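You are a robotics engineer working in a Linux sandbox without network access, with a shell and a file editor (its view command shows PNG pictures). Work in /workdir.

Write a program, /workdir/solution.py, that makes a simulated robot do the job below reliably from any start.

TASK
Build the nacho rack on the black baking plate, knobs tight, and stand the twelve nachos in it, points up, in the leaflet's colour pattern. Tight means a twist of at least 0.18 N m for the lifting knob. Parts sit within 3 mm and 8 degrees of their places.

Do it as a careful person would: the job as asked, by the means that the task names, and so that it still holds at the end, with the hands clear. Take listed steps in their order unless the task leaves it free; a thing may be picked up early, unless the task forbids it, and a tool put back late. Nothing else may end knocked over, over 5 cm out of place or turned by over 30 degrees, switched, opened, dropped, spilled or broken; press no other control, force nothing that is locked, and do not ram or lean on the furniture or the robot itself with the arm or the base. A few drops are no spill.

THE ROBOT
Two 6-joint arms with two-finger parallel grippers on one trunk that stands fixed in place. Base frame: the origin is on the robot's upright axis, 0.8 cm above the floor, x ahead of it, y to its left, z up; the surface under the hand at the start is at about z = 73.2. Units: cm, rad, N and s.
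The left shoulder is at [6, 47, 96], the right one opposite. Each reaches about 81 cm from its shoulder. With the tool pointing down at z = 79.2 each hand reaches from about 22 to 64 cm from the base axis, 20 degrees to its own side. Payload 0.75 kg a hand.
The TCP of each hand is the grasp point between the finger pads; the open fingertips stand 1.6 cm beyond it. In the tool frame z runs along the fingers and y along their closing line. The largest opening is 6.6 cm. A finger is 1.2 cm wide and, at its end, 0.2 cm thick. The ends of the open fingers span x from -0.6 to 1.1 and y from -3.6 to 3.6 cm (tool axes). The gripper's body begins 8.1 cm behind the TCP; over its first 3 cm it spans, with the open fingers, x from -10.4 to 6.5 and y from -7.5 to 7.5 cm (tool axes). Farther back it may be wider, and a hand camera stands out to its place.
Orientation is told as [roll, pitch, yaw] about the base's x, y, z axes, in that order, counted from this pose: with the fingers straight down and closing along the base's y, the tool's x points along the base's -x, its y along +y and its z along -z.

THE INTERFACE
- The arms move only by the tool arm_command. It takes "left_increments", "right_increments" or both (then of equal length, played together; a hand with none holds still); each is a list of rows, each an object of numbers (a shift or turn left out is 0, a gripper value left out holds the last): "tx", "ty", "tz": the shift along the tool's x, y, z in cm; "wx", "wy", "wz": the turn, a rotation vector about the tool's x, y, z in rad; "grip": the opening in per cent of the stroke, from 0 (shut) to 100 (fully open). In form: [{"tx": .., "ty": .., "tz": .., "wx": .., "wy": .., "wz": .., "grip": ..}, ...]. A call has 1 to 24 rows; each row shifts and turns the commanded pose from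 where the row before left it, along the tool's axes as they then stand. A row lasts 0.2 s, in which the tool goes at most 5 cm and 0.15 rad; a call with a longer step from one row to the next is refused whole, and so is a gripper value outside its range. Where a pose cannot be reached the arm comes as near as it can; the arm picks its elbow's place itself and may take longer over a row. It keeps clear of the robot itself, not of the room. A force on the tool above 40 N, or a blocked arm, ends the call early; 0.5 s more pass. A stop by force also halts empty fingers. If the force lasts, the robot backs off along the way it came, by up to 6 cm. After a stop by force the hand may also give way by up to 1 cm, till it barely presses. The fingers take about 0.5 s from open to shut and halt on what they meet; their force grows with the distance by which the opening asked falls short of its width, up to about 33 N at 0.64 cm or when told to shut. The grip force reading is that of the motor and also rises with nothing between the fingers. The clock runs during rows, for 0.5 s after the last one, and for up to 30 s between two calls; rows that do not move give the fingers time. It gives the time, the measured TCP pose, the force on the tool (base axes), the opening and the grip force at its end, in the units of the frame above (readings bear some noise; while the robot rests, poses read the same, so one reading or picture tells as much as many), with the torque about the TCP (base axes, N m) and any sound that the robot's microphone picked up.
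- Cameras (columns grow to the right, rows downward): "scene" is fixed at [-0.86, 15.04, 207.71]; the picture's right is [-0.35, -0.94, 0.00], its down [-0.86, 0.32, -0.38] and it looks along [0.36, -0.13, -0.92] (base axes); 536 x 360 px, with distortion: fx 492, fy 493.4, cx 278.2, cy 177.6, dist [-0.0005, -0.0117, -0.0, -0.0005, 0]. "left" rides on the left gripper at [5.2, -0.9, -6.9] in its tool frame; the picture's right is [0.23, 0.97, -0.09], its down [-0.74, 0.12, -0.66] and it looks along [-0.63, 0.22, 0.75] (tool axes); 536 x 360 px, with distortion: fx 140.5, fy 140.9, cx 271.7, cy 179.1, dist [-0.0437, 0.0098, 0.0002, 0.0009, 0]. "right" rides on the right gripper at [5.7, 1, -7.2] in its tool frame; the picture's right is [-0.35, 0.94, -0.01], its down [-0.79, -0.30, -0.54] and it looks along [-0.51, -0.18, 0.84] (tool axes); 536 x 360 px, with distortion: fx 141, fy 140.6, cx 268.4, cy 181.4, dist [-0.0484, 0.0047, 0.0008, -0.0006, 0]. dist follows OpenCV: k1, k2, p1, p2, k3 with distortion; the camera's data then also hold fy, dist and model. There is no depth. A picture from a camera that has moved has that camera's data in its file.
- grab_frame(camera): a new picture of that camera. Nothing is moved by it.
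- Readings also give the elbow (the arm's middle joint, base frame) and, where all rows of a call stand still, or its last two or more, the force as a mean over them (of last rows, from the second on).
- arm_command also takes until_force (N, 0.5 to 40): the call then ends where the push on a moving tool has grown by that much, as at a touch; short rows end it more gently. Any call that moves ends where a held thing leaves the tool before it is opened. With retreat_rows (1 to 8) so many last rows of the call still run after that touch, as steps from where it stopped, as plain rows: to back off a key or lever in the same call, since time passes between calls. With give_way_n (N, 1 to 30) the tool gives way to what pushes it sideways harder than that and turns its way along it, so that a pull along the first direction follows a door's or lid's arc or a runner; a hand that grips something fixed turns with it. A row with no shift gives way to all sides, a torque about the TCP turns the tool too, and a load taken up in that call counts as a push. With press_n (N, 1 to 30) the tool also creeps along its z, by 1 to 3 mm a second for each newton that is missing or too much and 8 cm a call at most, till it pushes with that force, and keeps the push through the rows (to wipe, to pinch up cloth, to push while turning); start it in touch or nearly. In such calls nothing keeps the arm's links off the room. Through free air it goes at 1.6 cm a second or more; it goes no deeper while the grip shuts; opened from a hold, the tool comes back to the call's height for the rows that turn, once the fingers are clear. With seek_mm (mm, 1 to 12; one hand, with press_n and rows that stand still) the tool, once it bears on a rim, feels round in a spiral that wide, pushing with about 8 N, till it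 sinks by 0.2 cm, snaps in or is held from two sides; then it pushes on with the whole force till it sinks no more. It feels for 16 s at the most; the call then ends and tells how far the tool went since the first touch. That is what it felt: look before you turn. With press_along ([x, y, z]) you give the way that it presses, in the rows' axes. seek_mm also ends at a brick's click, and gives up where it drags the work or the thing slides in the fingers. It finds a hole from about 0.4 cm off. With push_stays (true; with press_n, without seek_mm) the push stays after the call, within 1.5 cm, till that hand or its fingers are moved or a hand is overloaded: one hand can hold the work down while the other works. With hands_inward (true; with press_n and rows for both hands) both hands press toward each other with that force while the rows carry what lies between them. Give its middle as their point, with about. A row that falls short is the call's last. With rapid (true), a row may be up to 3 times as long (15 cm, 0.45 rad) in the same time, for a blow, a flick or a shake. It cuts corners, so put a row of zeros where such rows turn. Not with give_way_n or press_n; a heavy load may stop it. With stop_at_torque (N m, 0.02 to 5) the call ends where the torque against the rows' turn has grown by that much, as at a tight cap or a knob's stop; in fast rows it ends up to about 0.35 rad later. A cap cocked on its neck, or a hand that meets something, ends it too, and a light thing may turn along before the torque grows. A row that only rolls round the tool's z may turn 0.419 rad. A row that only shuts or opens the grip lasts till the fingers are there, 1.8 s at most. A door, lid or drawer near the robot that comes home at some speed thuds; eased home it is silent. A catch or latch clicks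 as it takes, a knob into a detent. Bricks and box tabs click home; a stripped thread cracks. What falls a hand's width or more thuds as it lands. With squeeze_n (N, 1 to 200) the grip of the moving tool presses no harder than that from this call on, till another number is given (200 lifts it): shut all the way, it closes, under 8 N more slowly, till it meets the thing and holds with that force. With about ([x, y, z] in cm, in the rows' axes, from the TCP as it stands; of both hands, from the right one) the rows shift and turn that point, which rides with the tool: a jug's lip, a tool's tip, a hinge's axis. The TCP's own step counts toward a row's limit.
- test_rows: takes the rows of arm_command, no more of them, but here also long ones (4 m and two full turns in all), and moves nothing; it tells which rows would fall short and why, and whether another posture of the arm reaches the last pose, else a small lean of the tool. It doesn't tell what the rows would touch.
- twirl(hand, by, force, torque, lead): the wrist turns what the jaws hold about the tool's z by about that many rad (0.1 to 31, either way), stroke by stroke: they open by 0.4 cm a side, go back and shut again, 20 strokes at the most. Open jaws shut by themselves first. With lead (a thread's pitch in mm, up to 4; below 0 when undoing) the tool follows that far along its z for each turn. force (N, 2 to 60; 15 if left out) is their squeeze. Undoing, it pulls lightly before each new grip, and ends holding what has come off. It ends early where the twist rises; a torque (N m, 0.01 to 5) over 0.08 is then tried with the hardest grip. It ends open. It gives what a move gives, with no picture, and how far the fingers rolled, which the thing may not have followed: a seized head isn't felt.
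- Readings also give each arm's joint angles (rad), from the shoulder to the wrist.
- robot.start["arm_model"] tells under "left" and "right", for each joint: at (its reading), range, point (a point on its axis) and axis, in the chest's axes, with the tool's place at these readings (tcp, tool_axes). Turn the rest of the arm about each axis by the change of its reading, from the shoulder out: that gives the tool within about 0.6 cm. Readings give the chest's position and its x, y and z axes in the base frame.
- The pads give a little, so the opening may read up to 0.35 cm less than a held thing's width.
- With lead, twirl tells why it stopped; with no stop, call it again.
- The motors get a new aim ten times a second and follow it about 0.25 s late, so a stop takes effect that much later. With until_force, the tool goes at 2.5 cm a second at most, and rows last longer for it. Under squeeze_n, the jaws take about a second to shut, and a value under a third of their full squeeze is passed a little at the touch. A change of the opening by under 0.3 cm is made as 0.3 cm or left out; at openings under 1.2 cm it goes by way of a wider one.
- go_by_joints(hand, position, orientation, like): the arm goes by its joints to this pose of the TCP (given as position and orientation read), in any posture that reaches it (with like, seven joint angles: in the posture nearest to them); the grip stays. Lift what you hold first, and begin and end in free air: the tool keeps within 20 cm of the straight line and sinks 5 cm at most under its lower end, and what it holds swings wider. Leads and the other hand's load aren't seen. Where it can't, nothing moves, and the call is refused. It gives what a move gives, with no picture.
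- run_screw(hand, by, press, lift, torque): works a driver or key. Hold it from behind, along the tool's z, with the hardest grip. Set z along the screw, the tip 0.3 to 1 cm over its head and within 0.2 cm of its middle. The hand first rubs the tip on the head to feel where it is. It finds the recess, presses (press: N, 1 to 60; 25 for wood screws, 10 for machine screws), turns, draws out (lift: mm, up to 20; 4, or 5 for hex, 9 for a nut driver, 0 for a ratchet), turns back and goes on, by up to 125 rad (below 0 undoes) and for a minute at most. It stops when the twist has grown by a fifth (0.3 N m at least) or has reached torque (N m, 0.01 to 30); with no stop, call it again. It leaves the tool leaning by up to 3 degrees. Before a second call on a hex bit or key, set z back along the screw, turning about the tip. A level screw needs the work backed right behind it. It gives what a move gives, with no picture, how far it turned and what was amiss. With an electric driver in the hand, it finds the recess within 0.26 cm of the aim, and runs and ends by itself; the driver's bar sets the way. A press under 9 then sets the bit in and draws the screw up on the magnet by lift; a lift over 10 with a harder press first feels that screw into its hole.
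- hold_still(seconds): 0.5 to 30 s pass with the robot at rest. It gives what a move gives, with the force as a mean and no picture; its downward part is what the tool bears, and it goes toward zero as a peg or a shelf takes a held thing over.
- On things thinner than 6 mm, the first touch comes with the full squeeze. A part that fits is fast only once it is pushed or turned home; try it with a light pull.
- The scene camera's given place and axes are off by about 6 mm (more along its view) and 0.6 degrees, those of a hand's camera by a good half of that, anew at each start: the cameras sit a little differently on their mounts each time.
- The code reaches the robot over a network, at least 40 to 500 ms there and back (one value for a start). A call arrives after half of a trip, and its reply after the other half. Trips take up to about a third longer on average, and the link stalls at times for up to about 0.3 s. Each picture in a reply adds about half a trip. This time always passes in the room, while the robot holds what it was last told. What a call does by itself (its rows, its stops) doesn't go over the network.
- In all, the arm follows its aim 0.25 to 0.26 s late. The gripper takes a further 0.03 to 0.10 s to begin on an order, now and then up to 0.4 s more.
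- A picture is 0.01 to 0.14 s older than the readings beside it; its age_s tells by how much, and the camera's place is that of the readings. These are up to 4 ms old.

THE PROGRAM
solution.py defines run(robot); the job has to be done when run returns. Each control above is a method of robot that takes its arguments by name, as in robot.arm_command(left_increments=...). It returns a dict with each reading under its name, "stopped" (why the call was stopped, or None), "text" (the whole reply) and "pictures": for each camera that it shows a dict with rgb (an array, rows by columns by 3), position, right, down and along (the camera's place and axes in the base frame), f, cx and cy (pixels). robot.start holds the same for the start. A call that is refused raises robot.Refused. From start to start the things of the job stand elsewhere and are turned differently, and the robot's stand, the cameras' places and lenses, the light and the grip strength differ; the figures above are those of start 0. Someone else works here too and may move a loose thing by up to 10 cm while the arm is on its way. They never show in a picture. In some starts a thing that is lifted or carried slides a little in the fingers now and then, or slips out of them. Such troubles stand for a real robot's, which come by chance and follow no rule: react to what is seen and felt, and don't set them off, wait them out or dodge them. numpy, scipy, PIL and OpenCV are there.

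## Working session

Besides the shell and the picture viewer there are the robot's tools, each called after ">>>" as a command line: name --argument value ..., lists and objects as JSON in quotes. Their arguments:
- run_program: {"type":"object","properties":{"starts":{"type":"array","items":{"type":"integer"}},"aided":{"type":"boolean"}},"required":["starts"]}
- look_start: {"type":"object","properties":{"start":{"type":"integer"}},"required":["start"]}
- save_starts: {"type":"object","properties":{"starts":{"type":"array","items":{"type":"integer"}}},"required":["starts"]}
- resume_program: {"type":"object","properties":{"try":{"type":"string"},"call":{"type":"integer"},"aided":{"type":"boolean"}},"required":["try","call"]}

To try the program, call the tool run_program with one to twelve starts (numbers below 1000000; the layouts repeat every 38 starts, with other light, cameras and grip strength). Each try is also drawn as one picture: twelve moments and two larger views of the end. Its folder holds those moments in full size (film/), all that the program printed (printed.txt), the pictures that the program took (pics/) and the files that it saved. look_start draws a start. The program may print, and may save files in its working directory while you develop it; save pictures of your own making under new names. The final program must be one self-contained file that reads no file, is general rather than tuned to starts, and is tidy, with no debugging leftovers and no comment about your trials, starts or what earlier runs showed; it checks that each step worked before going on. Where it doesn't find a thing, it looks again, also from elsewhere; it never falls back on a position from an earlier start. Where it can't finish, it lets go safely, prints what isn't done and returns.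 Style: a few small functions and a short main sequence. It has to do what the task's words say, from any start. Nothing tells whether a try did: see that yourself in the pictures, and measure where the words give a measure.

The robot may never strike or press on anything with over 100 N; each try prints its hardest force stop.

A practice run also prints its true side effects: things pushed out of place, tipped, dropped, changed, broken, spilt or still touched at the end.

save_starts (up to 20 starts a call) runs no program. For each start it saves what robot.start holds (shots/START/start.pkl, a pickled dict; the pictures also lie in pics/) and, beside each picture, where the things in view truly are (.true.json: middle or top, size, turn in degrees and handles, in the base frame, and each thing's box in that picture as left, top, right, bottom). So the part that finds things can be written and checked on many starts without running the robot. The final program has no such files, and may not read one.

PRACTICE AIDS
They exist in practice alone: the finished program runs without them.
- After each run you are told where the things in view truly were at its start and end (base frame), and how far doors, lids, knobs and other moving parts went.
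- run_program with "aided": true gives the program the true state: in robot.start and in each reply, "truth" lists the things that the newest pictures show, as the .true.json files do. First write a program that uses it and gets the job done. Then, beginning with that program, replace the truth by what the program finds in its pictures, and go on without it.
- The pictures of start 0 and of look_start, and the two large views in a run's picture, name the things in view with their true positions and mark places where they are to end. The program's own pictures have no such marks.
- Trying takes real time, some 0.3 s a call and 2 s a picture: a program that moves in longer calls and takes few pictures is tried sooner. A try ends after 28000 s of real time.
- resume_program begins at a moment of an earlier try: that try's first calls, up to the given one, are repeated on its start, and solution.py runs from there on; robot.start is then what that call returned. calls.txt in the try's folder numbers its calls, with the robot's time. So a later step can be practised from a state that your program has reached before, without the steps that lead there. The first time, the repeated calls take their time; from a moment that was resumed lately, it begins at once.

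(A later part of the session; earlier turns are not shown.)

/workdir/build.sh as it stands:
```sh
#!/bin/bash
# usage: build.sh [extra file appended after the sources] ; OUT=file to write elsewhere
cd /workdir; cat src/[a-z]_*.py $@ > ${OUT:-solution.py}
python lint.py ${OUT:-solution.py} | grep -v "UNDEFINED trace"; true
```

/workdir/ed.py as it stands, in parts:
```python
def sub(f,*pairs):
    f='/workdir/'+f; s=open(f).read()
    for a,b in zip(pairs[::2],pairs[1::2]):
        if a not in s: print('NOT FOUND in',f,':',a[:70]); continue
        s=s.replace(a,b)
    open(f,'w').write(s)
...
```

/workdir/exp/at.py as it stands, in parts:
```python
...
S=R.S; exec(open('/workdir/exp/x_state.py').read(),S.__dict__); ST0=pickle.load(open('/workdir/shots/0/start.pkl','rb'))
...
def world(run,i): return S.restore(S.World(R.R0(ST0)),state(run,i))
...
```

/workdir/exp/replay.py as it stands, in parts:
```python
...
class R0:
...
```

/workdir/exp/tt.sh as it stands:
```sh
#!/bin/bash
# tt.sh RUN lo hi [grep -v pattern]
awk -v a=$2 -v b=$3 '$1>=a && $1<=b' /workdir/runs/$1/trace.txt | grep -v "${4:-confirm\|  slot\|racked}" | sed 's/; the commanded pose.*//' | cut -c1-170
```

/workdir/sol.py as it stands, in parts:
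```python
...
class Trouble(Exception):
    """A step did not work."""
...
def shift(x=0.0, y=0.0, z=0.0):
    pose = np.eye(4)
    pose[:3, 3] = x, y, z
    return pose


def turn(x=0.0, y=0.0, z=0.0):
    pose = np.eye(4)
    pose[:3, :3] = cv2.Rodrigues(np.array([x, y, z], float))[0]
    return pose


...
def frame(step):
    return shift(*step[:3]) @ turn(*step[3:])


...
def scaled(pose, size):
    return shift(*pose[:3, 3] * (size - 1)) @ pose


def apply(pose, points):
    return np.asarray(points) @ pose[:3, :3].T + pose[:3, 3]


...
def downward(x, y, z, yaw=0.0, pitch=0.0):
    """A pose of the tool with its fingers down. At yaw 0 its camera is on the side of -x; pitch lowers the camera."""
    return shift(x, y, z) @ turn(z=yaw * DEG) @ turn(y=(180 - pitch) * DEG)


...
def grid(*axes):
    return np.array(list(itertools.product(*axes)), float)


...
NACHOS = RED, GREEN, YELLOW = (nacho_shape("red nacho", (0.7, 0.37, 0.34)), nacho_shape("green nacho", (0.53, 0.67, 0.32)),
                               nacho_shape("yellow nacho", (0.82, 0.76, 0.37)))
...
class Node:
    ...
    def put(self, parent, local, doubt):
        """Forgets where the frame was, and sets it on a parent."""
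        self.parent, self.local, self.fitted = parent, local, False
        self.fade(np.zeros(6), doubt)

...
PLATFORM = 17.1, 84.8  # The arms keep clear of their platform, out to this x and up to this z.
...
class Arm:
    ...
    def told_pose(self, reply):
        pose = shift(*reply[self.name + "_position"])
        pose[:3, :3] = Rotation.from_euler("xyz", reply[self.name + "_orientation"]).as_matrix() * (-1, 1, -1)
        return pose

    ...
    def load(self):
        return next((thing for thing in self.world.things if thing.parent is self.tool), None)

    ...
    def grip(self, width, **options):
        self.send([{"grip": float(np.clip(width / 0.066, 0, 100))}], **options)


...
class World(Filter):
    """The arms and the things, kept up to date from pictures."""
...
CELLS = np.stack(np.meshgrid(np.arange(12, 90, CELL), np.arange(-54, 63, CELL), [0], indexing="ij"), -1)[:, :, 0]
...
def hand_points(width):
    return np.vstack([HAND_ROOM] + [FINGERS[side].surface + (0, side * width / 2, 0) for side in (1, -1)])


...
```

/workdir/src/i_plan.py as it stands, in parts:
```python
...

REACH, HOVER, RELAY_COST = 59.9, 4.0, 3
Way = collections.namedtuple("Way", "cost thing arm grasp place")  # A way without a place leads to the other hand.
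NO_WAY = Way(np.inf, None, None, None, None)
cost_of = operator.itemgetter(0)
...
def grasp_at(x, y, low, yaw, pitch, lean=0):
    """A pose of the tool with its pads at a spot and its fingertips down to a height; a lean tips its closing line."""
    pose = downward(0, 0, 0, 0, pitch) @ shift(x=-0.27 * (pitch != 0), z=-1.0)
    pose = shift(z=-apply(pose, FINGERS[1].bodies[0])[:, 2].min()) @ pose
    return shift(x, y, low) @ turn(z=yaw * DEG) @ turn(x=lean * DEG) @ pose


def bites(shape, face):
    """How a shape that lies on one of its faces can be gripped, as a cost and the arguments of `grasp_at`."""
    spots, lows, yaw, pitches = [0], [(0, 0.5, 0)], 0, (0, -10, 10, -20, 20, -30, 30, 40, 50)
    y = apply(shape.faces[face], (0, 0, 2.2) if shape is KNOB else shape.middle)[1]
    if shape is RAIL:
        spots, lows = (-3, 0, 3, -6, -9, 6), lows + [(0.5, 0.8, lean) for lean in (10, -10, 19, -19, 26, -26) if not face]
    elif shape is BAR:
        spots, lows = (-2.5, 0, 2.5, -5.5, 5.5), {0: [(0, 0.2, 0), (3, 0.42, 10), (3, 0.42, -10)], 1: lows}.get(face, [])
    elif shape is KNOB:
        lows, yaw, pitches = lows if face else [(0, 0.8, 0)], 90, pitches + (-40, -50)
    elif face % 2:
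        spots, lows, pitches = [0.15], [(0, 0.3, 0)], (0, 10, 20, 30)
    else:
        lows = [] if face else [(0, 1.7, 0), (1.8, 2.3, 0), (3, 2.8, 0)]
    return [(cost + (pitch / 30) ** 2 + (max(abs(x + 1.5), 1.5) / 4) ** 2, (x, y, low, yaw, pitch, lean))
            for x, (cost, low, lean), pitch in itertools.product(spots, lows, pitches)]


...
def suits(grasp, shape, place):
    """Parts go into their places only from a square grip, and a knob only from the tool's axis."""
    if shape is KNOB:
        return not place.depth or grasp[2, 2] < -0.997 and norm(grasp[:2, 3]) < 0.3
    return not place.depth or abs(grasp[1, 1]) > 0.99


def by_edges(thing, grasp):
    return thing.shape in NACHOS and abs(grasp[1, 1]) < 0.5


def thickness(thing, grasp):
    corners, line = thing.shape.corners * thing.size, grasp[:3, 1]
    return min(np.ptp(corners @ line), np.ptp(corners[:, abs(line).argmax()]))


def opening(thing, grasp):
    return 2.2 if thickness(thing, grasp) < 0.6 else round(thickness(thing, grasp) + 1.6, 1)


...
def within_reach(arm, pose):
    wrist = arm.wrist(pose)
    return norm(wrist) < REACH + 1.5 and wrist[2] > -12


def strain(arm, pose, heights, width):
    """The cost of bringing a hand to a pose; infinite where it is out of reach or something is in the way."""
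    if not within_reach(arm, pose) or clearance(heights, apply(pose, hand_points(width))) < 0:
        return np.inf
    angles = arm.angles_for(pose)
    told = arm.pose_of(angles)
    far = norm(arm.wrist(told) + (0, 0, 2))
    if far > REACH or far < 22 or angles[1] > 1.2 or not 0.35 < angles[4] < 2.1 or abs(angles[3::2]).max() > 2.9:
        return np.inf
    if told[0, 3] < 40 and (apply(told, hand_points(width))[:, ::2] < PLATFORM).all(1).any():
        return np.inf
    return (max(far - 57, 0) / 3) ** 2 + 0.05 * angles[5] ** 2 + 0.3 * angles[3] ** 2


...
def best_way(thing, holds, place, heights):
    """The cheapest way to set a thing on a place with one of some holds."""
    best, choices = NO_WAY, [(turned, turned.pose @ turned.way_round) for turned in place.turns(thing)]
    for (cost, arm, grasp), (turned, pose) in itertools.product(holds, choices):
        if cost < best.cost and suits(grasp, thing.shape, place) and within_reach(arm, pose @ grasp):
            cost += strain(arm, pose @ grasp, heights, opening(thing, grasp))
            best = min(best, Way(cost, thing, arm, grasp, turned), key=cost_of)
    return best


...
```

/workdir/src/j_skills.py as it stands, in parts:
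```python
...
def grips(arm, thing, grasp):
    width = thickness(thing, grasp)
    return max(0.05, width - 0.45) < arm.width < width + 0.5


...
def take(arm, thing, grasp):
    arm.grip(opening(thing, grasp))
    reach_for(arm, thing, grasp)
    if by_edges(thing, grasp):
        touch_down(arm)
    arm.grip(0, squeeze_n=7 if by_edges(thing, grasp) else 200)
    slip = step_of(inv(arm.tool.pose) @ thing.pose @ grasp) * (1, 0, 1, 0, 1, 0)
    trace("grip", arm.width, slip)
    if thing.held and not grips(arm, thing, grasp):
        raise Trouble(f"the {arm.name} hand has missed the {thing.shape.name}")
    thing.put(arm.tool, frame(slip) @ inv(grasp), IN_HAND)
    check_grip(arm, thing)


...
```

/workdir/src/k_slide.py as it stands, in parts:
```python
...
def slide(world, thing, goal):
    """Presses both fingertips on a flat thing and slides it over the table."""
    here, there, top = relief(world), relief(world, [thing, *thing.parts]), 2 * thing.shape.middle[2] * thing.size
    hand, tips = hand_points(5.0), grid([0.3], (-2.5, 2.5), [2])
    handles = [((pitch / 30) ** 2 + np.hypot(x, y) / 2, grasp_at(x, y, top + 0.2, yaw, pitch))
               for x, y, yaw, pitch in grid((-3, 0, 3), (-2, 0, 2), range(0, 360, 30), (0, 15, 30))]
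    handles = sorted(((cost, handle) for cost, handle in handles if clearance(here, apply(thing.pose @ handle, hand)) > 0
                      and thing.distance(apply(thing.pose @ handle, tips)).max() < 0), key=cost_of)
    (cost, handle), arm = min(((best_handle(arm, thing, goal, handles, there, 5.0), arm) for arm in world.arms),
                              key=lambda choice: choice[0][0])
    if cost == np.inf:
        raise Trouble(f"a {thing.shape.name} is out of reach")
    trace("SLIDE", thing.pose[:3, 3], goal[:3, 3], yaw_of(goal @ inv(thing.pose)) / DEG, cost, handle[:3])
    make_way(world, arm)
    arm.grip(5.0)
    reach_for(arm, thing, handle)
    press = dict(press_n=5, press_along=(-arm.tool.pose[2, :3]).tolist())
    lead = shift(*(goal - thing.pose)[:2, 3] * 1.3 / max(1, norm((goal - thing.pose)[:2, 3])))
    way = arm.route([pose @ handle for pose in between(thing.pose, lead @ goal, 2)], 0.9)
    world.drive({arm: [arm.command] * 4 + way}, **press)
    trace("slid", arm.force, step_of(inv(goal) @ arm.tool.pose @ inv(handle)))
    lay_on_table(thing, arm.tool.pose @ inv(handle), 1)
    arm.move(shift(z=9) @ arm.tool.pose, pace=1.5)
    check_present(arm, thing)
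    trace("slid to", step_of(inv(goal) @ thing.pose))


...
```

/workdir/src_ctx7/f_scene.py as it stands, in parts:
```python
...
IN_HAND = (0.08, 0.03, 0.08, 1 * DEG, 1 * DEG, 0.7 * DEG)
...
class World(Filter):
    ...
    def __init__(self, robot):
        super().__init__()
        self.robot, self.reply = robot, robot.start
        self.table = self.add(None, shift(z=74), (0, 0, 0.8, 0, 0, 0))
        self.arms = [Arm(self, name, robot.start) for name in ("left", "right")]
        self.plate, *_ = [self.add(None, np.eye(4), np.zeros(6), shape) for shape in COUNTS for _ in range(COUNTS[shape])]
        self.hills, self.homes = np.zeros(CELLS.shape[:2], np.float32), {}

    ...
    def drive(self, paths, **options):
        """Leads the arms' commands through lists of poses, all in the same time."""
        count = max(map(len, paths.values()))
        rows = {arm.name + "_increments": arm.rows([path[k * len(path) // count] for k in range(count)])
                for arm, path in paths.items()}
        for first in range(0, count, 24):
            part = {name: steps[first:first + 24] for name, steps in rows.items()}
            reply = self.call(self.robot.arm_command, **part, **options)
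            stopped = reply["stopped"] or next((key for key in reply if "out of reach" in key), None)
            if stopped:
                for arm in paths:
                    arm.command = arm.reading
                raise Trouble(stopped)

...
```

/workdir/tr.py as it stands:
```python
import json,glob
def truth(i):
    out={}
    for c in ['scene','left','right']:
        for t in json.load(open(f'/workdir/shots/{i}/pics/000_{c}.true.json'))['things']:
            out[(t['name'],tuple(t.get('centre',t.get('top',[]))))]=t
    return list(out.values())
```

```bash
cd /workdir && cp -r src src_ctx8 && ls lay | tr '\n' ' ' && grep -n "CARRY\|TROUBLE\|SLIDE\|slid\|PLATE\|FOUND" runs/024_start32/trace.txt | cut -c1-190 | head -40; cat exp/dry.py
```

```text
0.pkl 1.pkl 10.pkl 11.pkl 13.pkl 14.pkl 15.pkl 16.pkl 17.pkl 18.pkl 2.pkl 21.pkl 22.pkl 25.pkl 27.pkl 29.pkl 3.pkl 32.pkl 35.pkl 4.pkl 5.pkl 6.pkl 7.pkl 8.pkl 9.pkl 29:48 t87 FOUND (1 2 4 2 2 4 4 4) 1.03
30:48 t87 PLATE [45.25 -8.34 73.72] [40.75 -6.34 73.72] -98.95 3.72 1.53
31:48 t87 CARRY rail [28.53 -16.34 73.72] to [39.90 -5.96 74.44] right 0.17 [0.00 -0.00 2.03] [-0.00 0.00 -1.00]
64:77 t142 CARRY rail [25.88 11.37 73.76] to [43.49 -7.52 74.48] right 1.81 [2.91 0.00 2.22] [0.34 0.00 -0.94]
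100:109 t188 CARRY rail [20.25 -20.49 73.77] to [26.00 -16.00 73.77] right 6.63 [-0.00 -0.50 2.25] [0.00 0.33 -0.95]
102:112 t195 TROUBLE the rail is not where it was
118:160 t282 FOUND (1 2 4 2 2 4 4 4) 1.03
119:160 t282 PLATE [45.45 -8.43 73.75] [37.95 -6.43 73.75] -99.16 3.81 1.10
141:189 t333 PLATE [38.49 -5.92 73.77] [38.49 -5.92 73.77] -100.89 1.12 1.12
142:189 t333 CARRY rail [60.21 -3.13 73.77] to [52.00 -8.00 73.77] right 7.24 [-3.09 0.56 2.43] [0.34 -0.31 -0.89]
163:215 t372 CARRY rail [52.16 -7.77 73.77] to [40.44 -6.31 74.49] right 0.33 [-2.91 0.00 2.15] [0.17 0.00 -0.98]
195:246 t412 CARRY rail [60.24 -3.13 73.78] to [54.00 -8.00 73.78] right 7.23 [-3.09 0.56 2.43] [0.34 -0.31 -0.89]
197:249 t418 TROUBLE the rail is not where it was
208:297 t506 FOUND (1 2 4 2 2 4 4 4) 1.03
209:297 t506 PLATE [38.55 -5.92 73.75] [38.55 -5.92 73.75] -100.97 1.12 1.12
210:297 t506 CARRY rail [19.00 -29.51 73.75] to [32.00 -22.00 73.75] right 6.99 [2.91 -0.54 2.36] [-0.17 0.32 -0.93]
219:307 t528 TROUBLE right hand out of reach, approached as far as the arm can
228:356 t618 FOUND (1 2 4 2 2 4 4 4) 1.03
229:356 t618 PLATE [38.54 -5.93 73.72] [38.54 -5.93 73.72] -100.97 1.12 1.12
230:356 t618 CARRY rail [18.99 -29.50 73.72] to [32.00 -24.00 73.72] right 6.97 [2.91 -0.54 2.36] [-0.17 0.32 -0.93]
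241:368 t640 TROUBLE right hand out of reach, approached as far as the arm can
250:417 t731 FOUND (1 2 4 2 2 4 4 4) 1.03
251:417 t731 PLATE [38.54 -5.92 73.70] [38.54 -5.92 73.70] -100.98 1.12 1.12
252:417 t731 CARRY rail [18.98 -29.50 73.70] to [32.00 -22.00 73.70] right 6.99 [2.91 -0.54 2.36] [-0.17 0.32 -0.93]
261:427 t751 TROUBLE right hand out of reach, approached as far as the arm can
270:476 t842 FOUND (1 2 4 2 2 4 4 4) 1.03
271:476 t842 PLATE [38.53 -5.93 73.70] [38.53 -5.93 73.70] -100.96 1.12 1.12
272:476 t842 CARRY rail [18.97 -29.51 73.70] to [32.00 -22.00 73.70] right 6.99 [2.91 -0.54 2.36] [-0.17 0.32 -0.93]
281:486 t862 TROUBLE right hand out of reach, approached as far as the arm can
290:535 t952 FOUND (1 2 4 2 2 4 4 4) 1.03
291:535 t952 PLATE [38.53 -5.92 73.69] [38.53 -5.92 73.69] -100.97 1.12 1.12
292:535 t952 CARRY rail [18.97 -29.50 73.69] to [32.00 -24.00 73.69] right 6.97 [2.91 -0.54 2.36] [-0.17 0.32 -0.93]
300:544 t971 TROUBLE right hand out of reach, approached as far as the arm can
309:593 t1061 FOUND (1 2 4 2 2 4 4 4) 1.03
310:593 t1061 PLATE [38.52 -5.92 73.68] [38.52 -5.92 73.68] -100.98 1.12 1.12
311:593 t1061 CARRY rail [18.96 -29.52 73.68] to [32.00 -24.00 73.68] right 6.97 [2.91 -0.54 2.36] [-0.17 0.32 -0.93]
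320:603 t1081 TROUBLE right hand out of reach, approached as far as the arm can
329:652 t1172 FOUND (1 2 4 2 2 4 4 4) 1.03
330:652 t1172 PLATE [38.53 -5.92 73.68] [38.53 -5.92 73.68] -100.98 1.12 1.12
331:652 t1172 CARRY rail [18.96 -29.50 73.68] to [32.00 -22.00 73.68] right 6.99 [2.91 -0.54 2.36] [-0.17 0.32 -0.93]
# dry run of the planner on stored layouts
import sys; sys.path[:0]=['/workdir/exp']
from replay import *
SHN={s.name:s for s in S.COLOURS}
def load(n):
    L=pickle.load(open(f'lay/{n}.pkl','rb')); W=S.World(R0(pickle.load(open('shots/0/start.pkl','rb')))); W.scale=L['scale']; W.table.local[2,3]=L['table']; W.surface,W.hills=[m if m.shape==S.CELLS.shape[:2] else np.pad(m,((0,0),(7,S.CELLS.shape[1]-7-m.shape[1])),'edge') for m in(L['surface'],L['hills'])]; W.open=W.surface
    for name,pose,par in L['things']:
        p=min(W.all(S.BOARD),key=lambda b:np.linalg.norm(b.middle-pose[:3,3])) if par else W.table
        x=W.lost(SHN[name])[0]; x.fit(p,np.linalg.inv(p.pose)@pose); x.fitted=bool(par)
    return W
OUT=[]
def carry(W,way):
    c,thing,arm,g,pl=way; thing.put(pl.parent,pl.seat,np.zeros(6)); thing.fitted=pl.depth>0
    OUT.append('%s%s%d%s'%(thing.shape.name[:2] if thing.shape not in S.NACHOS else thing.shape.name[0],arm.name[0].upper(),round(-np.degrees(np.arcsin(g[2,0]))),'/%d>t'%np.degrees(np.arcsin(g[2,1])) if abs(g[2,1])>.01 else '' if pl.parent.shape is S.PLATE else '>b' if pl.parent.shape else '>t'))
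class Done(Exception): pass
def stop(*a,**k): raise Done
def wrap(f):
    def g(W,thing,goal):
        try: f(W,thing,goal)
        except Done: pass
        OUT.append('%s(%.0f,%.0f,%.0f)'%(thing.shape.name.upper(),*(goal-thing.pose)[:2,3],np.degrees(S.yaw_of(goal@np.linalg.inv(thing.pose))))); thing.put(W.table,np.linalg.inv(W.table.pose)@goal,np.zeros(6)); IM[-1].append(topview(W,1))
    return g
S.carry=carry; S.Arm.grip=stop; S.make_way=lambda *a:None; S.draw_plate=wrap(S.draw_plate); S.slide=wrap(S.slide); S.trace=lambda *a:None; IM=[]
for n in map(int,sys.argv[1:]):
    W=load(n); OUT.clear(); t0=time.time(); IM.append([topview(W,1,str(n))])
    try: S.build(W); S.tidy(W)
    except S.Trouble as e: OUT.append('TROUBLE '+str(e))
    IM[-1].append(topview(W,1)); print(n,'%.0fs'%(time.time()-t0),len(OUT),' '.join(OUT),flush=True)
mont([im for r in IM for im in (r[0],r[1],r[max(len(r)-2,2) if len(r)>2 else 1])],'v/a.png',6,.7)
```

```bash
cd /workdir && exp/tt.sh 024_start32 297 310; python exp/lg.py 024_start32 304 308 rail 2>&1 | cut -c1-260 | head -30; cat exp/lg.py; cat exp/replay.py | head -50
```

```text
297 t506 FOUND (1 2 4 2 2 4 4 4) 1.03
297 t506 PLATE [38.55 -5.92 73.75] [38.55 -5.92 73.75] -100.97 1.12 1.12
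297 t506 CARRY rail [19.00 -29.51 73.75] to [32.00 -22.00 73.75] right 6.99 [2.91 -0.54 2.36] [-0.17 0.32 -0.93]
301 t520   see rail (134 0.97 0.77 2.68)
301 t520 close 4.21 0.17 [0.13 -0.10 0.00 -0.68 0.01 0.02] [0.00 0.40 1.50]
302 t522 close 2.77 0.11 [0.07 -0.07 -0.00 0.18 1.04 -0.15] [0.80 1.40 2.30]
304 t523   see rail (128 0.93 0.77 2.58)
304 t523 close 1.24 0.04 [-0.04 -0.01 0.00 0.85 1.83 0.31] [0.10 0.60 2.10]
305 t525 close 0.90 0.04 [-0.01 -0.03 -0.00 0.85 1.63 0.22] [0.80 0.90 3.00]
306 t526 close 0.64 0.11 [-0.00 -0.10 -0.00 0.86 1.62 0.21] [1.90 1.50 1.50]
307 t528 !! None (right hand out of reach, approached as far as the arm can: row 1 (row 1: the arm would meet the robot's body; short by 0.4 cm and 0.0 rad))
307 t528 TROUBLE right hand out of reach, approached as far as the arm can
304 t0 grab {'camera': 'right'} 
       slotted rail [36.5, -5.3, 75.3] -101.0 [22.2, 1.8, 1.6] [74.5, 76.1]
       slotted rail [19.0, -29.3, 74.6] -105.0 [22.2, 1.8, 1.6] [73.8, 75.4]
       slotted rail [40.4, -6.0, 75.3] -101.0 [22.2, 1.8, 1.6] [74.5, 76.1]
       slotted rail [32.7, -4.6, 75.3] -101.0 [22.2, 1.8, 1.6] [74.5, 76.1]
305 t525 arm_ r n1  pos[ 20.63 -26.74  77.25] f[0.8 0.9 3. ] w3.40 g0  
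306 t526 arm_ r n1  pos[ 20.62 -26.73  76.98] f[1.9 1.5 1.5] w3.40 g0  
307 t528 arm_ r n1  pos[ 20.62 -26.73  76.98] f[2.1 0.1 2.7] w3.40 g0  
308 t529 arm_ l n1 grip99 pos[33.38 36.19 95.14] f[-3.1  2.1 -2.1] w6.56 g0  
# lg.py RUN lo hi [names] : calls, with truth of things whose name contains one of names
import sys,pickle,numpy as np
np.set_printoptions(precision=2,suppress=True,linewidth=200)
D=pickle.load(open(f'/workdir/runs/{sys.argv[1]}/log.pkl','rb')); names=sys.argv[4:]; last={}
for i in range(int(sys.argv[2]),int(sys.argv[3])+1):
    n,kw,r=D['log'][i-1]; s='%d t%.0f %s '%(i,r.get('time_s',0),n[:4])
    for h in ('left','right'):
        if h+'_increments' in kw:
            rows=kw[h+'_increments']; s+='%s n%d %s pos%s f%s w%.2f g%.0f '%(h[0],len(rows),'grip%.0f'%rows[0]['grip'] if 'grip' in rows[0] else '',np.array(r[h+'_position']),np.array(r[h+'_ft_force']),r[h+'_width'],r[h+'_gripper_force'])
    s+=str({k:v for k,v in kw.items() if 'incr' not in k and k!='press_along'} or '')+' '+str(r.get('stopped') or '')[:60]+' '.join(l for l in r.get('text','').split('\n') if 'sound' in l.lower() or 'hear' in l.lower())
    print(s)
    for t in r.get('truth') or []:
        key=(t['name'],tuple(np.round(t['centre'],1)))
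        if any(x in t['name'] for x in names) and key not in last: last[key]=1; print('      ',t['name'],t['centre'],t['yaw'],t['size'],t['foot_top_z'])
import sys,time; sys.path[:0]=['/workdir','/workdir/exp']
import sol as S, pickle, numpy as np, cv2, glob
from ov import draw,drawm
from mont import mont
from tr import truth
np.set_printoptions(precision=2,suppress=True,linewidth=200)
SH={'baking plate':S.PLATE,'slotted rail':S.RAIL,'clamp bar':S.BAR,'beetroot nacho':S.NACHOS[0],'spinach nacho':S.NACHOS[1],'corn nacho':S.NACHOS[2]}
def tpose(t): return S.shift(*t['centre'][:2],t['foot_top_z'][0])@S.turn(z=(t['yaw']+90*(t['name']=='clamp bar'))*S.DEG)
class R0:
    def __init__(s,st): s.start=st
S.trace=lambda *a:None
def show(*a): print(*[('%.2f'%x if isinstance(x,float) else x) for x in a])
def views(path,W=None,lo=0,n=16):
    from rp import dec
    D=pickle.load(open(path,'rb'))
    if 'pics' in D:
        k=int(path.split('start')[1].split('/')[0]); n=99
        D=dict(start=pickle.load(open(f'/workdir/shots/{k}/start.pkl','rb')),log=[e for p in D['pics'] if p['cam']!='scene' for e in [('a',{},p['st']),('grab_frame',dict(camera=p['cam']),dict(pictures={p['cam']:p['pic']}))]])
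    W=W or S.World(R0(D['start'])); V=[]
    for name,kw,rep in D['log'][lo:D.get('n')]:
        if name=='grab_frame':
            if list(rep['pictures'].values())[0]['rgb'].ndim<3: rep=dec(rep)
            arm=W.arms[kw['camera']=='right']; V.append(S.View(arm,rep['pictures'][arm.name]))
            if len(V)>=n: break
        elif 'left_position' in rep:
            for a in W.arms: a.read(rep)
    return W,V
def errs(W,n):
    TT=[t for t in truth(n%38) if t['name'] in SH]
    P=np.array([tpose(t)[:3,3] for t in TT]); Q=np.array([min((x.pose[:3,3] for x in W.all(SH[t['name']])),key=lambda q:np.linalg.norm(q-p),default=np.zeros(3)) for t,p in zip(TT,P)])
    d=Q-P; r=P-P.mean(0); t=np.c_[-r[:,1],r[:,0],0*r[:,0]]; m=np.median(d,0); a=(t*(d-m)).sum()/(t*t).sum()
    return np.r_[m,a/S.DEG],np.linalg.norm(d-m-a*t,axis=1)
def topview(W,f=2,title=''):
    im=np.dstack([W.surface*60,(W.hills==0)*W.surface*90+W.surface*60,W.surface*60]).astype(np.uint8); im=cv2.resize(im,None,fx=f,fy=f,interpolation=0)
    col={'plate':(30,30,30),'board':(60,140,200),'rail':(255,255,255),'bar':(200,200,255),'knob':(0,60,255),'red nacho':(0,0,160),'green nacho':(0,255,0),'yellow nacho':(0,255,255),'leaflet':(255,120,0)}
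    for name,c in col.items():
      for x in W.nodes:
        if x.shape and x.found and x.shape.name==name:
            p=(S.apply(x.pose,x.shape.corners*x.size)[:,:2]-S.CELLS[0,0,:2])/S.CELL*f; h=cv2.convexHull(np.int32(p[:,::-1]))
            cv2.polylines(im,[h],True,c,1) if name=='leaflet' else cv2.fillConvexPoly(im,h,c)
    im=np.ascontiguousarray(im[::-1,::-1]); cv2.putText(im,title,(3,16),0,.6,(0,255,255),2); return im
if __name__=='__main__':
    ims=[]
    if len(sys.argv)==2: S.trace=show
    for a in sys.argv[1:]:
        n=int(a.split('start')[1].strip('/')); t0=time.time(); W,V=views(a+'/log.pkl',n=int(__import__('os').environ.get('N',16 if a<'runs/023' else 20))); S.find_all(W,V); first=[len(W.all(s)) for s in S.COLOURS]; S.look_closely=lambda *a:[]; [S.find_strays(W,V,s) for s in S.KINDRED if W.lost(*s)]; g,e=errs(W,n)
        print(n,'%.0fs'%(time.time()-t0),first,[t.shape.name for t in W.lost(*S.COUNTS)],g,'max %.2f'%e.max(),'loose',[round(np.degrees(np.arccos(x.pose[2,2]))) for x in W.all(*S.NACHOS) if x.parent is W.table],flush=True)
        cv2.imwrite(f'/tmp/top{n%38:02}.png',topview(W,1,str(n%38)))
        pickle.dump(dict(scale=W.scale,table=W.table.pose[2,3],hills=W.hills,surface=W.surface,things=[(x.shape.name,x.pose,x.parent.shape.name if x.parent.shape else None) for x in W.things]),open(f'/workdir/lay/{n%38}.pkl','wb'))
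```

```bash
cd /workdir && OUT=sol.py ./build.sh && cat > /tmp/k.py <<'E'
import sys; sys.path[:0]=['/workdir/exp','/workdir']
from at import *
np.set_printoptions(precision=2,suppress=True)
import glob
for run in ['024_start32','024_start5','024_start7','024_start11','024_start21','019_start6','019_start5']:
    L=pickle.load(open(f'/workdir/runs/{run}/log.pkl','rb'))['log']; W=S.World(R.R0(ST0)); out=[]
    for i,(n,kw,r) in enumerate(L):
        if 'left_position' not in r: continue
        for a in W.arms:
            if a.name+'_increments' in kw:
                P=a.told_pose(r); H=S.apply(P,S.hand_points(round(r[a.name+'_width'],1))); H=H[H[:,2]<84.8]
                oor=any('out of reach' in k for k in r)
                if len(H) and (H[:,0].min()<17.8 or oor): out.append('%d %s %s%s'%(i+1,H[H[:,0].argmin()],P[:3,3],' OOR' if oor else ''))
    print(run); print('\n'.join([o for o in out if 'OOR' in o][:4]+sorted([o for o in out if 'OOR' not in o],key=lambda o:float(o.split('[')[1].split()[0]))[:3]))
E
python /tmp/k.py; python exp/replay.py runs/024_start7 runs/024_start11 2>&1 | tail -3; python - <<'E'
import pickle,glob,numpy as np
for f in sorted(glob.glob('/workdir/lay/*.pkl'),key=lambda f:int(f.split('/')[-1][:-4])):
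    L=pickle.load(open(f,'rb'))
    l=[(n[0],*np.round(p[:2,3],1),round(np.degrees(np.arctan2(p[1,1],p[0,1]))-90)%180) for n,p,par in L['things'] if 'nacho' in n and not par]
    if l: print(f.split('/')[-1],[tuple(map(str,x)) for x in l])
E
```

```text
024_start32
307 [ 17.77 -27.75  83.15] [ 20.62 -26.73  76.98] OOR
368 [ 17.67 -27.69  83.03] [ 20.53 -26.68  76.86] OOR
427 [ 17.67 -27.75  83.26] [ 20.55 -26.68  77.11] OOR
486 [ 17.66 -27.75  83.2 ] [ 20.56 -26.7   77.06] OOR
81 [17.52  9.68 84.51] [27.06 13.77 78.6 ]
88 [17.53  9.75 81.92] [27.09 13.79 76.  ]
87 [17.56  9.85 82.14] [27.14 13.92 76.28]
024_start5
371 [ 17.46 -17.12  84.78] [ 21.95 -14.08  76.48]
370 [ 17.54 -17.02  84.54] [ 22.   -14.07  76.51]
369 [ 17.56 -17.06  84.71] [ 22.   -14.12  76.67]
024_start7
231 [17.15  9.19 83.69] [25.54 15.4  77.87]
232 [17.18  9.44 83.38] [25.59 15.73 77.68]
233 [17.18  9.47 83.24] [25.61 15.76 77.57]
024_start11

024_start21
53 [ 17.09 -13.93  84.3 ] [ 25.62 -17.97  76.97]
55 [ 17.27 -13.98  83.94] [ 25.81 -17.97  76.6 ]
59 [ 17.34 -13.9   83.22] [ 25.78 -17.95  75.79]
019_start6
131 [17.12 20.66 84.74] [25.7  16.79 76.92]
132 [17.12 20.6  84.32] [25.68 16.66 76.52]
138 [17.18 12.45 84.76] [25.79 16.71 75.78]
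019_start5
226 [ 17.45 -14.33  84.75] [ 21.92 -11.29  76.44]
225 [ 17.47 -14.29  84.78] [ 21.94 -11.24  76.47]
185 [17.53 23.22 84.73] [25.39 20.55 76.85]
7 10s [1, 2, 4, 2, 2, 3, 4, 4] [] [-0.05 -0.23  0.01 -0.28] max 0.11 loose [0]
11 11s [1, 2, 4, 2, 2, 4, 3, 4] [] [-0.33  0.2   0.12  0.28] max 2.73 loose [120]
0.pkl [('g', '49.1', '-24.1', '41')]
5.pkl [('g', '42.4', '27.2', '72'), ('y', '33.3', '-29.9', '111')]
7.pkl [('r', '61.5', '-14.0', '141')]
10.pkl [('r', '53.3', '-25.4', '66')]
11.pkl [('g', '45.8', '28.3', '98')]
14.pkl [('g', '51.3', '19.8', '82')]
22.pkl [('y', '44.8', '-20.1', '75')]
27.pkl [('y', '46.6', '30.1', '71')]
```

```bash
cd /workdir && grep -n "CARRY\|TROUBLE\|SLIDE\|slid\|PLATE\|FOUND\|STRAY" runs/024_start7/trace.txt | cut -d: -f2- | cut -c1-130 | head -44 | tail -34; python - <<'E'
import pickle,numpy as np
L=pickle.load(open('/workdir/runs/024_start7/log.pkl','rb'))['log']; last=None
for i,(n,kw,r) in enumerate(L):
    for t in r.get('truth') or []:
        if t['name']=='beetroot nacho' and np.hypot(t['centre'][0]-62,t['centre'][1]+13.5)<2.5 and t['foot_top_z'][0]<74.9:
            k=(tuple(t['centre']),t['yaw'],tuple(t['foot_top_z']))
            if k!=last: print(i+1,k); last=k
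E
```

```text
254 t373 CARRY bar [39.59 -27.04 74.79] to [44.45 -9.88 76.94] right 0.16 [-0.00 0.00 1.73] [0.00 0.00 -1.00]
286 t409 CARRY bar [62.41 40.91 74.78] to [40.04 8.14 76.94] left 0.26 [-0.00 0.00 1.73] [0.00 0.00 -1.00]
319 t455 CARRY knob [34.35 45.84 74.77] to [40.01 8.08 77.67] left 0.14 [-0.00 -0.00 2.93] [0.00 0.00 -1.00]
409 t614 CARRY knob [53.70 -31.81 74.78] to [44.43 -9.69 77.68] right 0.14 [0.00 -0.00 2.93] [-0.00 0.00 -1.00]
499 t769 SLIDE [59.46 -20.75 74.79] [54.96 -24.75 74.79] -0.00 0.37 [-0.84 -0.50 0.22 0.00 -0.48 0.87 0.13 0.00 -0.26 0.00 -0.97 3
510 t786 slid [7.90 4.90 8.50] [-0.01 0.58 -0.06 3.40 -1.11 1.07]
512 t788 slid to [0.15 1.20 -0.00 0.00 0.00 0.02]
512 t788 CARRY red nacho [48.70 26.16 75.25] to [46.22 5.89 76.09] left 0.20 [-0.00 0.00 3.23] [0.00 0.00 -1.00]
541 t825 CARRY yellow nacho [55.64 -29.04 75.25] to [48.61 -4.99 76.09] right 0.64 [0.09 0.00 3.35] [0.17 0.00 -0.98]
569 t867 CARRY green nacho [52.04 27.86 75.26] to [47.38 0.50 76.10] left 0.73 [-0.09 0.00 3.42] [0.34 0.00 -0.94]
598 t902 CARRY yellow nacho [45.36 24.54 75.26] to [42.78 5.02 76.10] left 0.17 [-0.00 0.00 3.23] [0.00 0.00 -1.00]
626 t935 CARRY green nacho [53.63 -21.62 75.26] to [45.14 -5.77 76.10] right 0.28 [-0.00 0.00 3.23] [0.00 0.00 -1.00]
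654 t973 CARRY red nacho [58.54 -26.16 75.26] to [43.95 -0.25 76.11] right 0.66 [0.09 0.00 3.35] [0.17 0.00 -0.98]
683 t1010 CARRY green nacho [42.32 30.54 75.27] to [39.29 4.35 76.11] left 0.18 [-0.00 0.00 3.23] [0.00 0.00 -1.00]
709 t1044 CARRY yellow nacho [51.02 -24.31 75.27] to [41.75 -6.48 76.11] right 0.26 [-0.00 0.00 3.23] [0.00 0.00 -1.00]
741 t1086 CARRY red nacho [61.00 -23.57 75.27] to [40.47 -1.00 76.11] right 0.76 [0.09 0.00 3.35] [0.17 0.00 -0.98]
770 t1127 CARRY yellow nacho [45.62 32.34 75.27] to [35.81 3.67 76.11] left 0.18 [-0.00 0.00 3.23] [0.00 0.00 -1.00]
800 t1164 CARRY green nacho [48.91 34.09 75.27] to [37.05 -1.81 76.11] left 0.30 [-0.00 0.00 3.23] [0.00 0.00 -1.00]
831 t1200 TROUBLE no red nacho can be brought to its place
879 t1275 FOUND (1 2 4 2 2 4 4 4) 0.94
879 t1275 PLATE [42.24 -0.69 74.80] [39.24 -2.69 74.80] -77.38 0.50 0.00
879 t1275 CARRY yellow nacho [42.78 5.08 75.36] to [42.77 5.08 76.10] left 0.25 [-0.00 0.00 3.23] [0.00 0.00 -1.00]
924 t1328 CARRY yellow nacho [41.70 -6.42 75.82] to [41.69 -6.49 76.10] right 1.64 [0.00 -0.00 3.23] [-0.00 0.00 -1.00]
955 t1366 TROUBLE no red nacho can be brought to its place
1003 t1441 FOUND (1 2 4 2 2 4 4 4) 0.94
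1003 t1441 PLATE [42.19 -0.70 74.78] [39.19 -2.70 74.78] -77.34 0.49 0.00
1003 t1441 TROUBLE no red nacho can be brought to its place
1049 t1515 FOUND (1 2 4 2 2 4 4 4) 0.94
1049 t1515 PLATE [42.20 -0.71 74.78] [39.20 -2.71 74.78] -77.35 0.49 0.00
1049 t1515 TROUBLE no red nacho can be brought to its place
1095 t1588 FOUND (1 2 4 2 2 4 4 4) 0.94
1095 t1588 PLATE [42.22 -0.71 74.77] [39.22 -2.71 74.77] -77.35 0.49 0.00
1095 t1588 TROUBLE no red nacho can be brought to its place
1141 t1662 FOUND (1 2 4 2 2 4 4 4) 0.93
8 ((61.7, -13.7, 76.9), -41.0, (74.8, 78.9))
510 ((61.8, -13.6, 76.9), -44.0, (74.8, 78.9))
1567 ((62.6, -12.9, 76.9), -46.0, (74.8, 78.9))
```

View /tmp/top07.png

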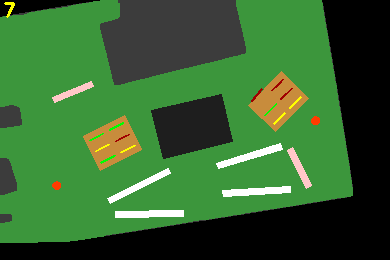

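```bash
cd /workdir && grep -n "SLIDE" runs/024_start21/trace.txt | cut -c1-250; exp/tt.sh 024_start21 185 215 | cut -c1-140; python exp/lg.py 024_start21 196 208 rail | cut -c1-200 | grep -v "75\.[0-9]\] -*[0-9.]* .*76\.[0-9]\]$" | head -30
```

```text
162:188 t252 SLIDE [18.94 10.52 73.74] [24.94 0.52 73.74] -0.00 0.78 [0.00 1.00 -0.00 -0.00 0.97 -0.00 -0.26 -0.00 -0.26 0.00 -0.97 3.45]
188 t252   see rail (107 0.73 1.00 1.19)
188 t252   see plate (193 0.46 0.97 3.64)
188 t252 left 0.05 [-0.02 0.02 0.03 -0.02 0.09 0.09]
188 t252 SLIDE [18.94 10.52 73.74] [24.94 0.52 73.74] -0.00 0.78 [0.00 1.00 -0.00 -0.00 0.97 -0.00 -0.26 -0.00 -0.26 0.00 -0.97 3.45]
192 t262   see rail (146 1.00 0.95 1.97)
192 t262 close 3.70 0.75 [0.02 0.75 0.01 0.54 -0.56 0.04] [0.20 -1.10 1.90]
193 t263 close 3.01 0.35 [0.06 0.34 0.00 0.25 -0.73 0.01] [-1.90 5.20 1.00]
195 t264   see rail (146 1.00 0.90 1.78)
195 t264 close 1.56 0.10 [0.07 -0.07 0.00 0.23 -0.75 -0.11] [-2.00 3.30 1.30]
196 t266 close 1.15 0.17 [0.04 -0.16 -0.00 0.45 -0.50 -0.06] [-1.60 4.30 2.80]
197 t266 close 0.83 0.11 [-0.01 -0.10 -0.00 0.58 -0.24 0.14] [-0.30 3.40 2.50]
198 t267 close 0.40 0.10 [0.05 -0.08 -0.00 0.58 -0.25 0.14] [-0.90 2.20 2.90]
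199 t268 close 0.16 0.06 [0.05 -0.01 0.00 0.98 -0.14 -0.16] [-1.60 3.70 2.10]
200 t269 close 0.05 0.17 [0.08 -0.14 -0.00 0.59 -0.13 -0.15] [-1.10 1.30 2.50]
201 t274 slid [-7.30 16.10 15.80] [0.82 0.25 -1.66 -0.90 0.89 -1.02]
203 t276   see rail (145 0.99 0.43 19.91)
203 t276 slid to [0.82 0.25 -0.01 0.00 0.00 -1.03]
203 t276 CARRY rail [25.23 -0.29 73.73] to [40.00 30.00 73.73] left 5.18 [3.44 0.00 2.03] [-0.17 0.00 -0.98]
206 t286   see rail (94 0.64 0.00 19.72)
206 t286 TROUBLE the rail is not where it was
196 t266 arm_ l n1  pos[19.09 10.8  78.1 ] f[-1.6  4.3  2.8] w5.04 g0  
       slotted rail [18.8, 10.5, 74.4] -87.0 [21.1, 1.8, 1.6] [73.6, 75.2]
       slotted rail [37.9, -2.7, 75.1] -91.0 [21.1, 1.8, 1.6] [74.3, 75.8]
       slotted rail [34.2, -2.6, 75.1] -91.0 [21.1, 1.8, 1.6] [74.3, 75.8]
       slotted rail [30.4, -2.5, 75.1] -92.0 [21.1, 1.8, 1.6] [74.3, 75.8]
197 t266 arm_ l n1  pos[19.03 10.86 77.79] f[-0.3  3.4  2.5] w5.04 g0  
198 t267 arm_ l n1  pos[19.09 10.89 77.36] f[-0.9  2.2  2.9] w5.04 g0  
199 t268 arm_ l n1  pos[19.09 10.96 77.12] f[-1.6  3.7  2.1] w5.04 g0  
200 t269 arm_ l n1  pos[19.12 10.83 77.01] f[-1.1  1.3  2.5] w5.04 g0  
201 t274 arm_ l n23  pos[25.4   0.08 75.2 ] f[-7.3 16.1 15.8] w4.78 g0 {'press_n': 5} 
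       slotted rail [21.3, 5.3, 74.4] -88.0 [21.1, 1.8, 1.6] [73.6, 75.2]
202 t276 arm_ l n8  pos[25.51  0.07 82.01] f[ 1.2 -1.1 -2.3] w5.04 g0  
203 t0 grab {'camera': 'left'} 
204 t282 arm_ l n1 grip52 pos[25.61  0.   82.19] f[ 4.3 -7.1 -2.2] w3.44 g0  
205 t286 arm_ l n16  pos[25.72 -3.35 79.49] f[ 0.6 -1.   1.9] w3.44 g0  
206 t0 grab {'camera': 'left'} 
207 t288 arm_ l n1 grip52 pos[25.72 -3.35 79.49] f[ 0.2 -0.9  1.5] w3.44 g0  
208 t290 arm_ l n9  pos[25.75 -3.32 84.99] f[ 0.6 -1.5 -2.9] w3.44 g0  
```

```bash
cd /workdir && for r in runs/019_start* runs/024_start*; do grep -h "SLIDE\|slid " $r/trace.txt | grep -A2 "SLIDE" | grep -v "^--" | awk -v r=${r#runs/} '/SLIDE/{printf "%s %s %s,%s->%s,%s ",r,$1,$4,$5,$7,$8} /slid \[/{printf "F %s %s %s ",$4,$5,$6} /slid to/{print "err",$5,$6,$10}'; done
```

```text
024_start21 188 [18.94,10.52->[24.94,0.52 F [-7.30 16.10 15.80] err [0.82 0.25 -1.03]
024_start52 574 [58.49,21.29->[53.99,21.29 F [7.90 -1.90 7.00] err [0.06 -0.22 0.34]
024_start52 933 [53.75,21.45->[58.49,21.29 F [-7.90 3.10 8.20] err [-0.39 -1.69 0.58]
024_start7 499 [59.46,-20.75->[54.96,-24.75 F [7.90 4.90 8.50] err [0.15 1.20 0.02]
024_start7 1557 [55.80,-24.13->[59.46,-20.75 F [-9.30 -5.20 6.50] err [0.53 1.41 -1.40]
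```

```bash
cd /workdir && python - <<'E'
from ed import *
sub('src/i_plan.py','''        lows = [] if face else [(0, 1.7, 0), (1.8, 2.3, 0), (3, 2.8, 0)]
''','''        lows = [(cost + abs(lean) / 5, low, lean) for cost, low in ((0, 1.7), (1.8, 2.3), (3, 2.8)) for lean in (0, *LEANS) if not face]
''','for lean in (10, -10, 19, -19, 26, -26) if not face]','for lean in LEANS if not face]',
'REACH, HOVER, RELAY_COST = 59.9, 4.0, 3\n','REACH, HOVER, RELAY_COST = 59.9, 4.0, 3\nLEANS = 10, -10, 19, -19, 26, -26\n',
'''def thickness(thing, grasp):''','''def squared(thing, grasp):
    """The hold that a grasp ends in: a nacho that stands loose on the table turns square to the pads."""
    if thing.shape not in NACHOS or by_edges(thing, grasp) or thing.parent is not thing.world.table:
        return grasp
    axis = np.cross(grasp[:3, 1], (0, np.sign(grasp[1, 1]), 0))
    return shift(grasp[0, 3], 0, grasp[2, 3]) @ turn(*axis * np.arcsin(norm(axis)) / (norm(axis) + 1e-9)) @ scaled(grasp, 0)


def thickness(thing, grasp):''',
'''    return 2.2 if thickness(thing, grasp) < 0.6 else round(thickness(thing, grasp) + 1.6, 1)''',
'''    width = thickness(thing, grasp)
    return round(2.2 + 3 * norm(grasp[::2, 1]) if width < 0.6 else width + 1.6, 1)''',
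'''    for (cost, arm, grasp), (turned, pose) in itertools.product(holds, choices):
        if cost < best.cost and suits(grasp, thing.shape, place) and within_reach(arm, pose @ grasp):
            cost += strain(arm, pose @ grasp, heights, opening(thing, grasp))
            best = min(best, Way(cost, thing, arm, grasp, turned), key=cost_of)
''','''    for cost, arm, grasp in holds:
        hold = squared(thing, grasp)
        for turned, pose in choices:
            if cost < best.cost and suits(hold, thing.shape, place) and within_reach(arm, pose @ hold):
                way = Way(cost + strain(arm, pose @ hold, heights, opening(thing, hold)), thing, arm, grasp, turned)
                best = min(best, way, key=cost_of)
''',
'[:, ::2] < PLATFORM)','[:, ::2] < arm.world.keep_out)')
sub('src/j_skills.py','thing.put(arm.tool, frame(slip) @ inv(grasp), IN_HAND)','thing.put(arm.tool, frame(slip) @ inv(squared(thing, grasp)), IN_HAND)')
sub('src/f_scene.py','''self.hills, self.homes = np.zeros(CELLS.shape[:2], np.float32), {}''','''self.hills, self.homes, self.keep_out = np.zeros(CELLS.shape[:2], np.float32), {}, np.array(PLATFORM)''',
'''                raise Trouble(stopped)''','''                self.keep_out += 0.7 * ("robot's body" in reply["text"])
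                raise Trouble(stopped)''')
sub('src/k_slide.py','''    hand, tips = hand_points(5.0), grid([0.3], (-2.5, 2.5), [2])
    handles = [((pitch / 30) ** 2 + np.hypot(x, y) / 2, grasp_at(x, y, top + 0.2, yaw, pitch))
               for x, y, yaw, pitch in grid((-3, 0, 3), (-2, 0, 2), range(0, 360, 30), (0, 15, 30))]''','''    hand, tips = hand_points(4.6), grid([0.8], (-2.3, 2.3), [2])
    handles = [((pitch / 30) ** 2 + np.hypot(x, y) / 2, downward(x, y, top + 0.2, yaw, pitch) @ shift(-0.8, 0, -1.53))
               for x, y, yaw, pitch in grid((-3, 0, 3), (-2, 0, 2), range(0, 360, 30), (15, 30))]''','there, 5.0)','there, 4.6)','arm.grip(5.0)','arm.grip(4.6)',
'"""Presses both fingertips on a flat thing and slides it over the table."""','"""Presses the corners of both fingertips on a flat thing and slides it over the table."""')
E
grep -A1 "confirm yellow" runs/024_start7/trace.txt | grep "^879" | cut -c1-150 | head; echo; for r in runs/024_start{0,5,7,11,21,52}; do grep -B1 "racked" $r/trace.txt | awk '/confirm/{n=$4; q=$(NF-1); w=$NF} /racked/{gsub(/[\[\]]/,""); m=($4<0?-$4:$4)+($5<0?-$5:$5)+($6<0?-$6:$6); N++; if ($4=="False" || m>0.3 || q<0.4) print $1,n,q,w,$4,$5,$6,$7,$8,$9} END{print "total",N}' | tail -7; done
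```

```text
879 t1275   confirm yellow nacho [48.57 -4.92 78.14] [0.00 0.04 1.00] 0.61 169.57
879 t1275   racked [-0.02 -0.01 -0.02 2.46 -0.07 0.19]
879 t1275   confirm yellow nacho [42.74 5.29 77.39] [0.10 -0.01 1.00] 0.58 133.04
879 t1275   racked [-0.01 -0.00 -0.76 -0.38 -5.64 4.63]
879 t1275   confirm yellow nacho [41.37 -6.49 77.84] [0.00 0.18 0.98] 0.67 227.52
879 t1275   racked [-0.06 0.02 -0.28 10.25 0.05 1.47]
879 t1275   confirm yellow nacho [35.73 3.48 78.15] [0.00 0.03 1.00] 0.61 92.01
879 t1275   racked [0.03 -0.03 -0.02 1.99 -0.07 -0.23]

total 12
1016 green 0.62 101.91 0.09 -0.15 -0.22 -0.85 -6.34 -0.05
1139 yellow 0.64 166.39 -0.14 0.13 -0.21 3.48 -0.35 -1.39
1139 yellow 0.59 74.90 0.09 -0.09 -0.14 -0.11 -7.81 1.13
total 21
1371 green 0.60 122.44 -0.08 -0.15 -0.09 -2.67 -3.05 -4.61
1371 green 0.74 150.36 -0.10 -0.09 -0.16 -0.89 0.04 0.22
1417 yellow 0.68 84.47 0.12 0.02 -0.17 1.90 -8.12 -1.62
1509 green 0.54 130.16 -0.20 -0.10 -0.02 -2.78 -1.36 -2.46
1509 yellow 0.63 186.27 0.09 -0.25 0.03 -4.55 -0.82 -5.61
1555 green 0.76 151.44 -0.08 -0.13 -0.12 -1.49 -0.08 -0.63
total 154
973 green 0.85 151.88 0.11 0.02 -0.21 2.40 0.34 1.24
973 yellow 0.85 136.19 -0.05 0.10 -0.29 0.75 -0.75 -1.44
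973 yellow 0.89 124.13 0.15 0.01 -0.48 2.02 -2.16 -0.60
973 green 0.74 87.47 0.20 -0.07 -0.14 3.65 -0.62 -0.03
973 green 0.67 118.87 -0.01 0.04 -0.46 1.67 -1.31 0.75
973 yellow 0.81 112.56 -0.15 0.14 -0.20 -0.72 0.44 0.78
total 12
1166 yellow 0.89 199.77 -0.11 -0.07 -0.16 2.00 -0.09 0.49
1166 green 0.81 120.94 0.13 -0.03 -0.33 2.87 3.51 -1.79
1166 green 0.80 111.94 0.24 -0.04 -0.06 -2.05 -2.03 -2.69
1166 red 0.73 138.22 0.12 0.01 -0.24 -7.33 -0.67 -1.46
1248 yellow 0.89 189.64 -0.14 -0.07 -0.19 1.93 0.02 0.81
1248 yellow 0.75 132.06 -0.05 -0.06 -0.20 -3.29 0.79 -3.59
total 36
993 red 0.75 212.91 0.06 -0.13 -0.23 0.93 -0.21 -0.25
993 green 0.67 207.34 -0.14 -0.19 -0.24 -2.69 2.49 2.61
993 red 0.79 150.09 0.34 0.10 -0.23 0.18 -3.02 -0.77
993 green 0.77 197.96 -0.02 -0.09 -0.28 0.38 1.09 -0.17
993 yellow 0.78 181.73 -0.15 -0.09 -0.42 -2.83 2.85 1.58
993 green 0.76 159.44 0.05 -0.12 -0.27 -0.90 -0.84 0.55
total 12
```

```bash
cd /workdir && ls runs/024_start21 | head -20; ls exp; ls runs/024_start21/film | head -20; python - <<'E'
import pickle
L=pickle.load(open('/workdir/runs/024_start21/log.pkl','rb'))['log']
print(L[-1][2]['truth'][0]); print([t['name'] for t in L[-1][2]['truth']])
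E
```

```text
calls.txt
film
film.png
log.pkl
pics
printed.txt
solution.py
states.pkl
trace.txt
004_start11.pkl
004_start19.pkl
004_start21.pkl
at.py
ba.py
base.py
cmp.py
cover.py
dry.py
err.py
err2.py
fitfinger.py
fitparts.py
fitshape.py
fric.py
jj.py
lg.py
mkstate.py
mock.py
oor.py
ov.py
plot.py
rect.py
replay.py
rp.py
slips.py
states.py
sv.py
t_find.py
t_joint.py
t_stray.py
t_track.py
tau.py
tt.sh
x_drop.py
x_job.py
x_knob.py
x_main.py
x_noise.py
x_pinch.py
x_res.py
x_spy.py
x_state.py
x_survey.py
x_test.py
00_0s.png
01_49s.png
02_104s.png
03_163s.png
04_262s.png
05_408s.png
06_564s.png
07_737s.png
08_908s.png
09_1118s.png
10_1375s.png
11_1609s.png
{'name': 'baking plate', 'centre': [36.0, -2.7, 75.7], 'size': [22.5, 15.2, 4.2], 'yaw': -94.0, 'tilt': 0, 'foot_top_z': [73.6, 77.8]}
['baking plate', 'slotted rail', 'slotted rail', 'slotted rail', 'slotted rail', 'clamp bar', 'clamp bar', 'spinach nacho', 'spinach nacho', 'spinach nacho', 'beetroot nacho', 'beetroot nacho', 'beetroot nacho', 'beetroot nacho', 'corn nacho', 'corn nacho']
```

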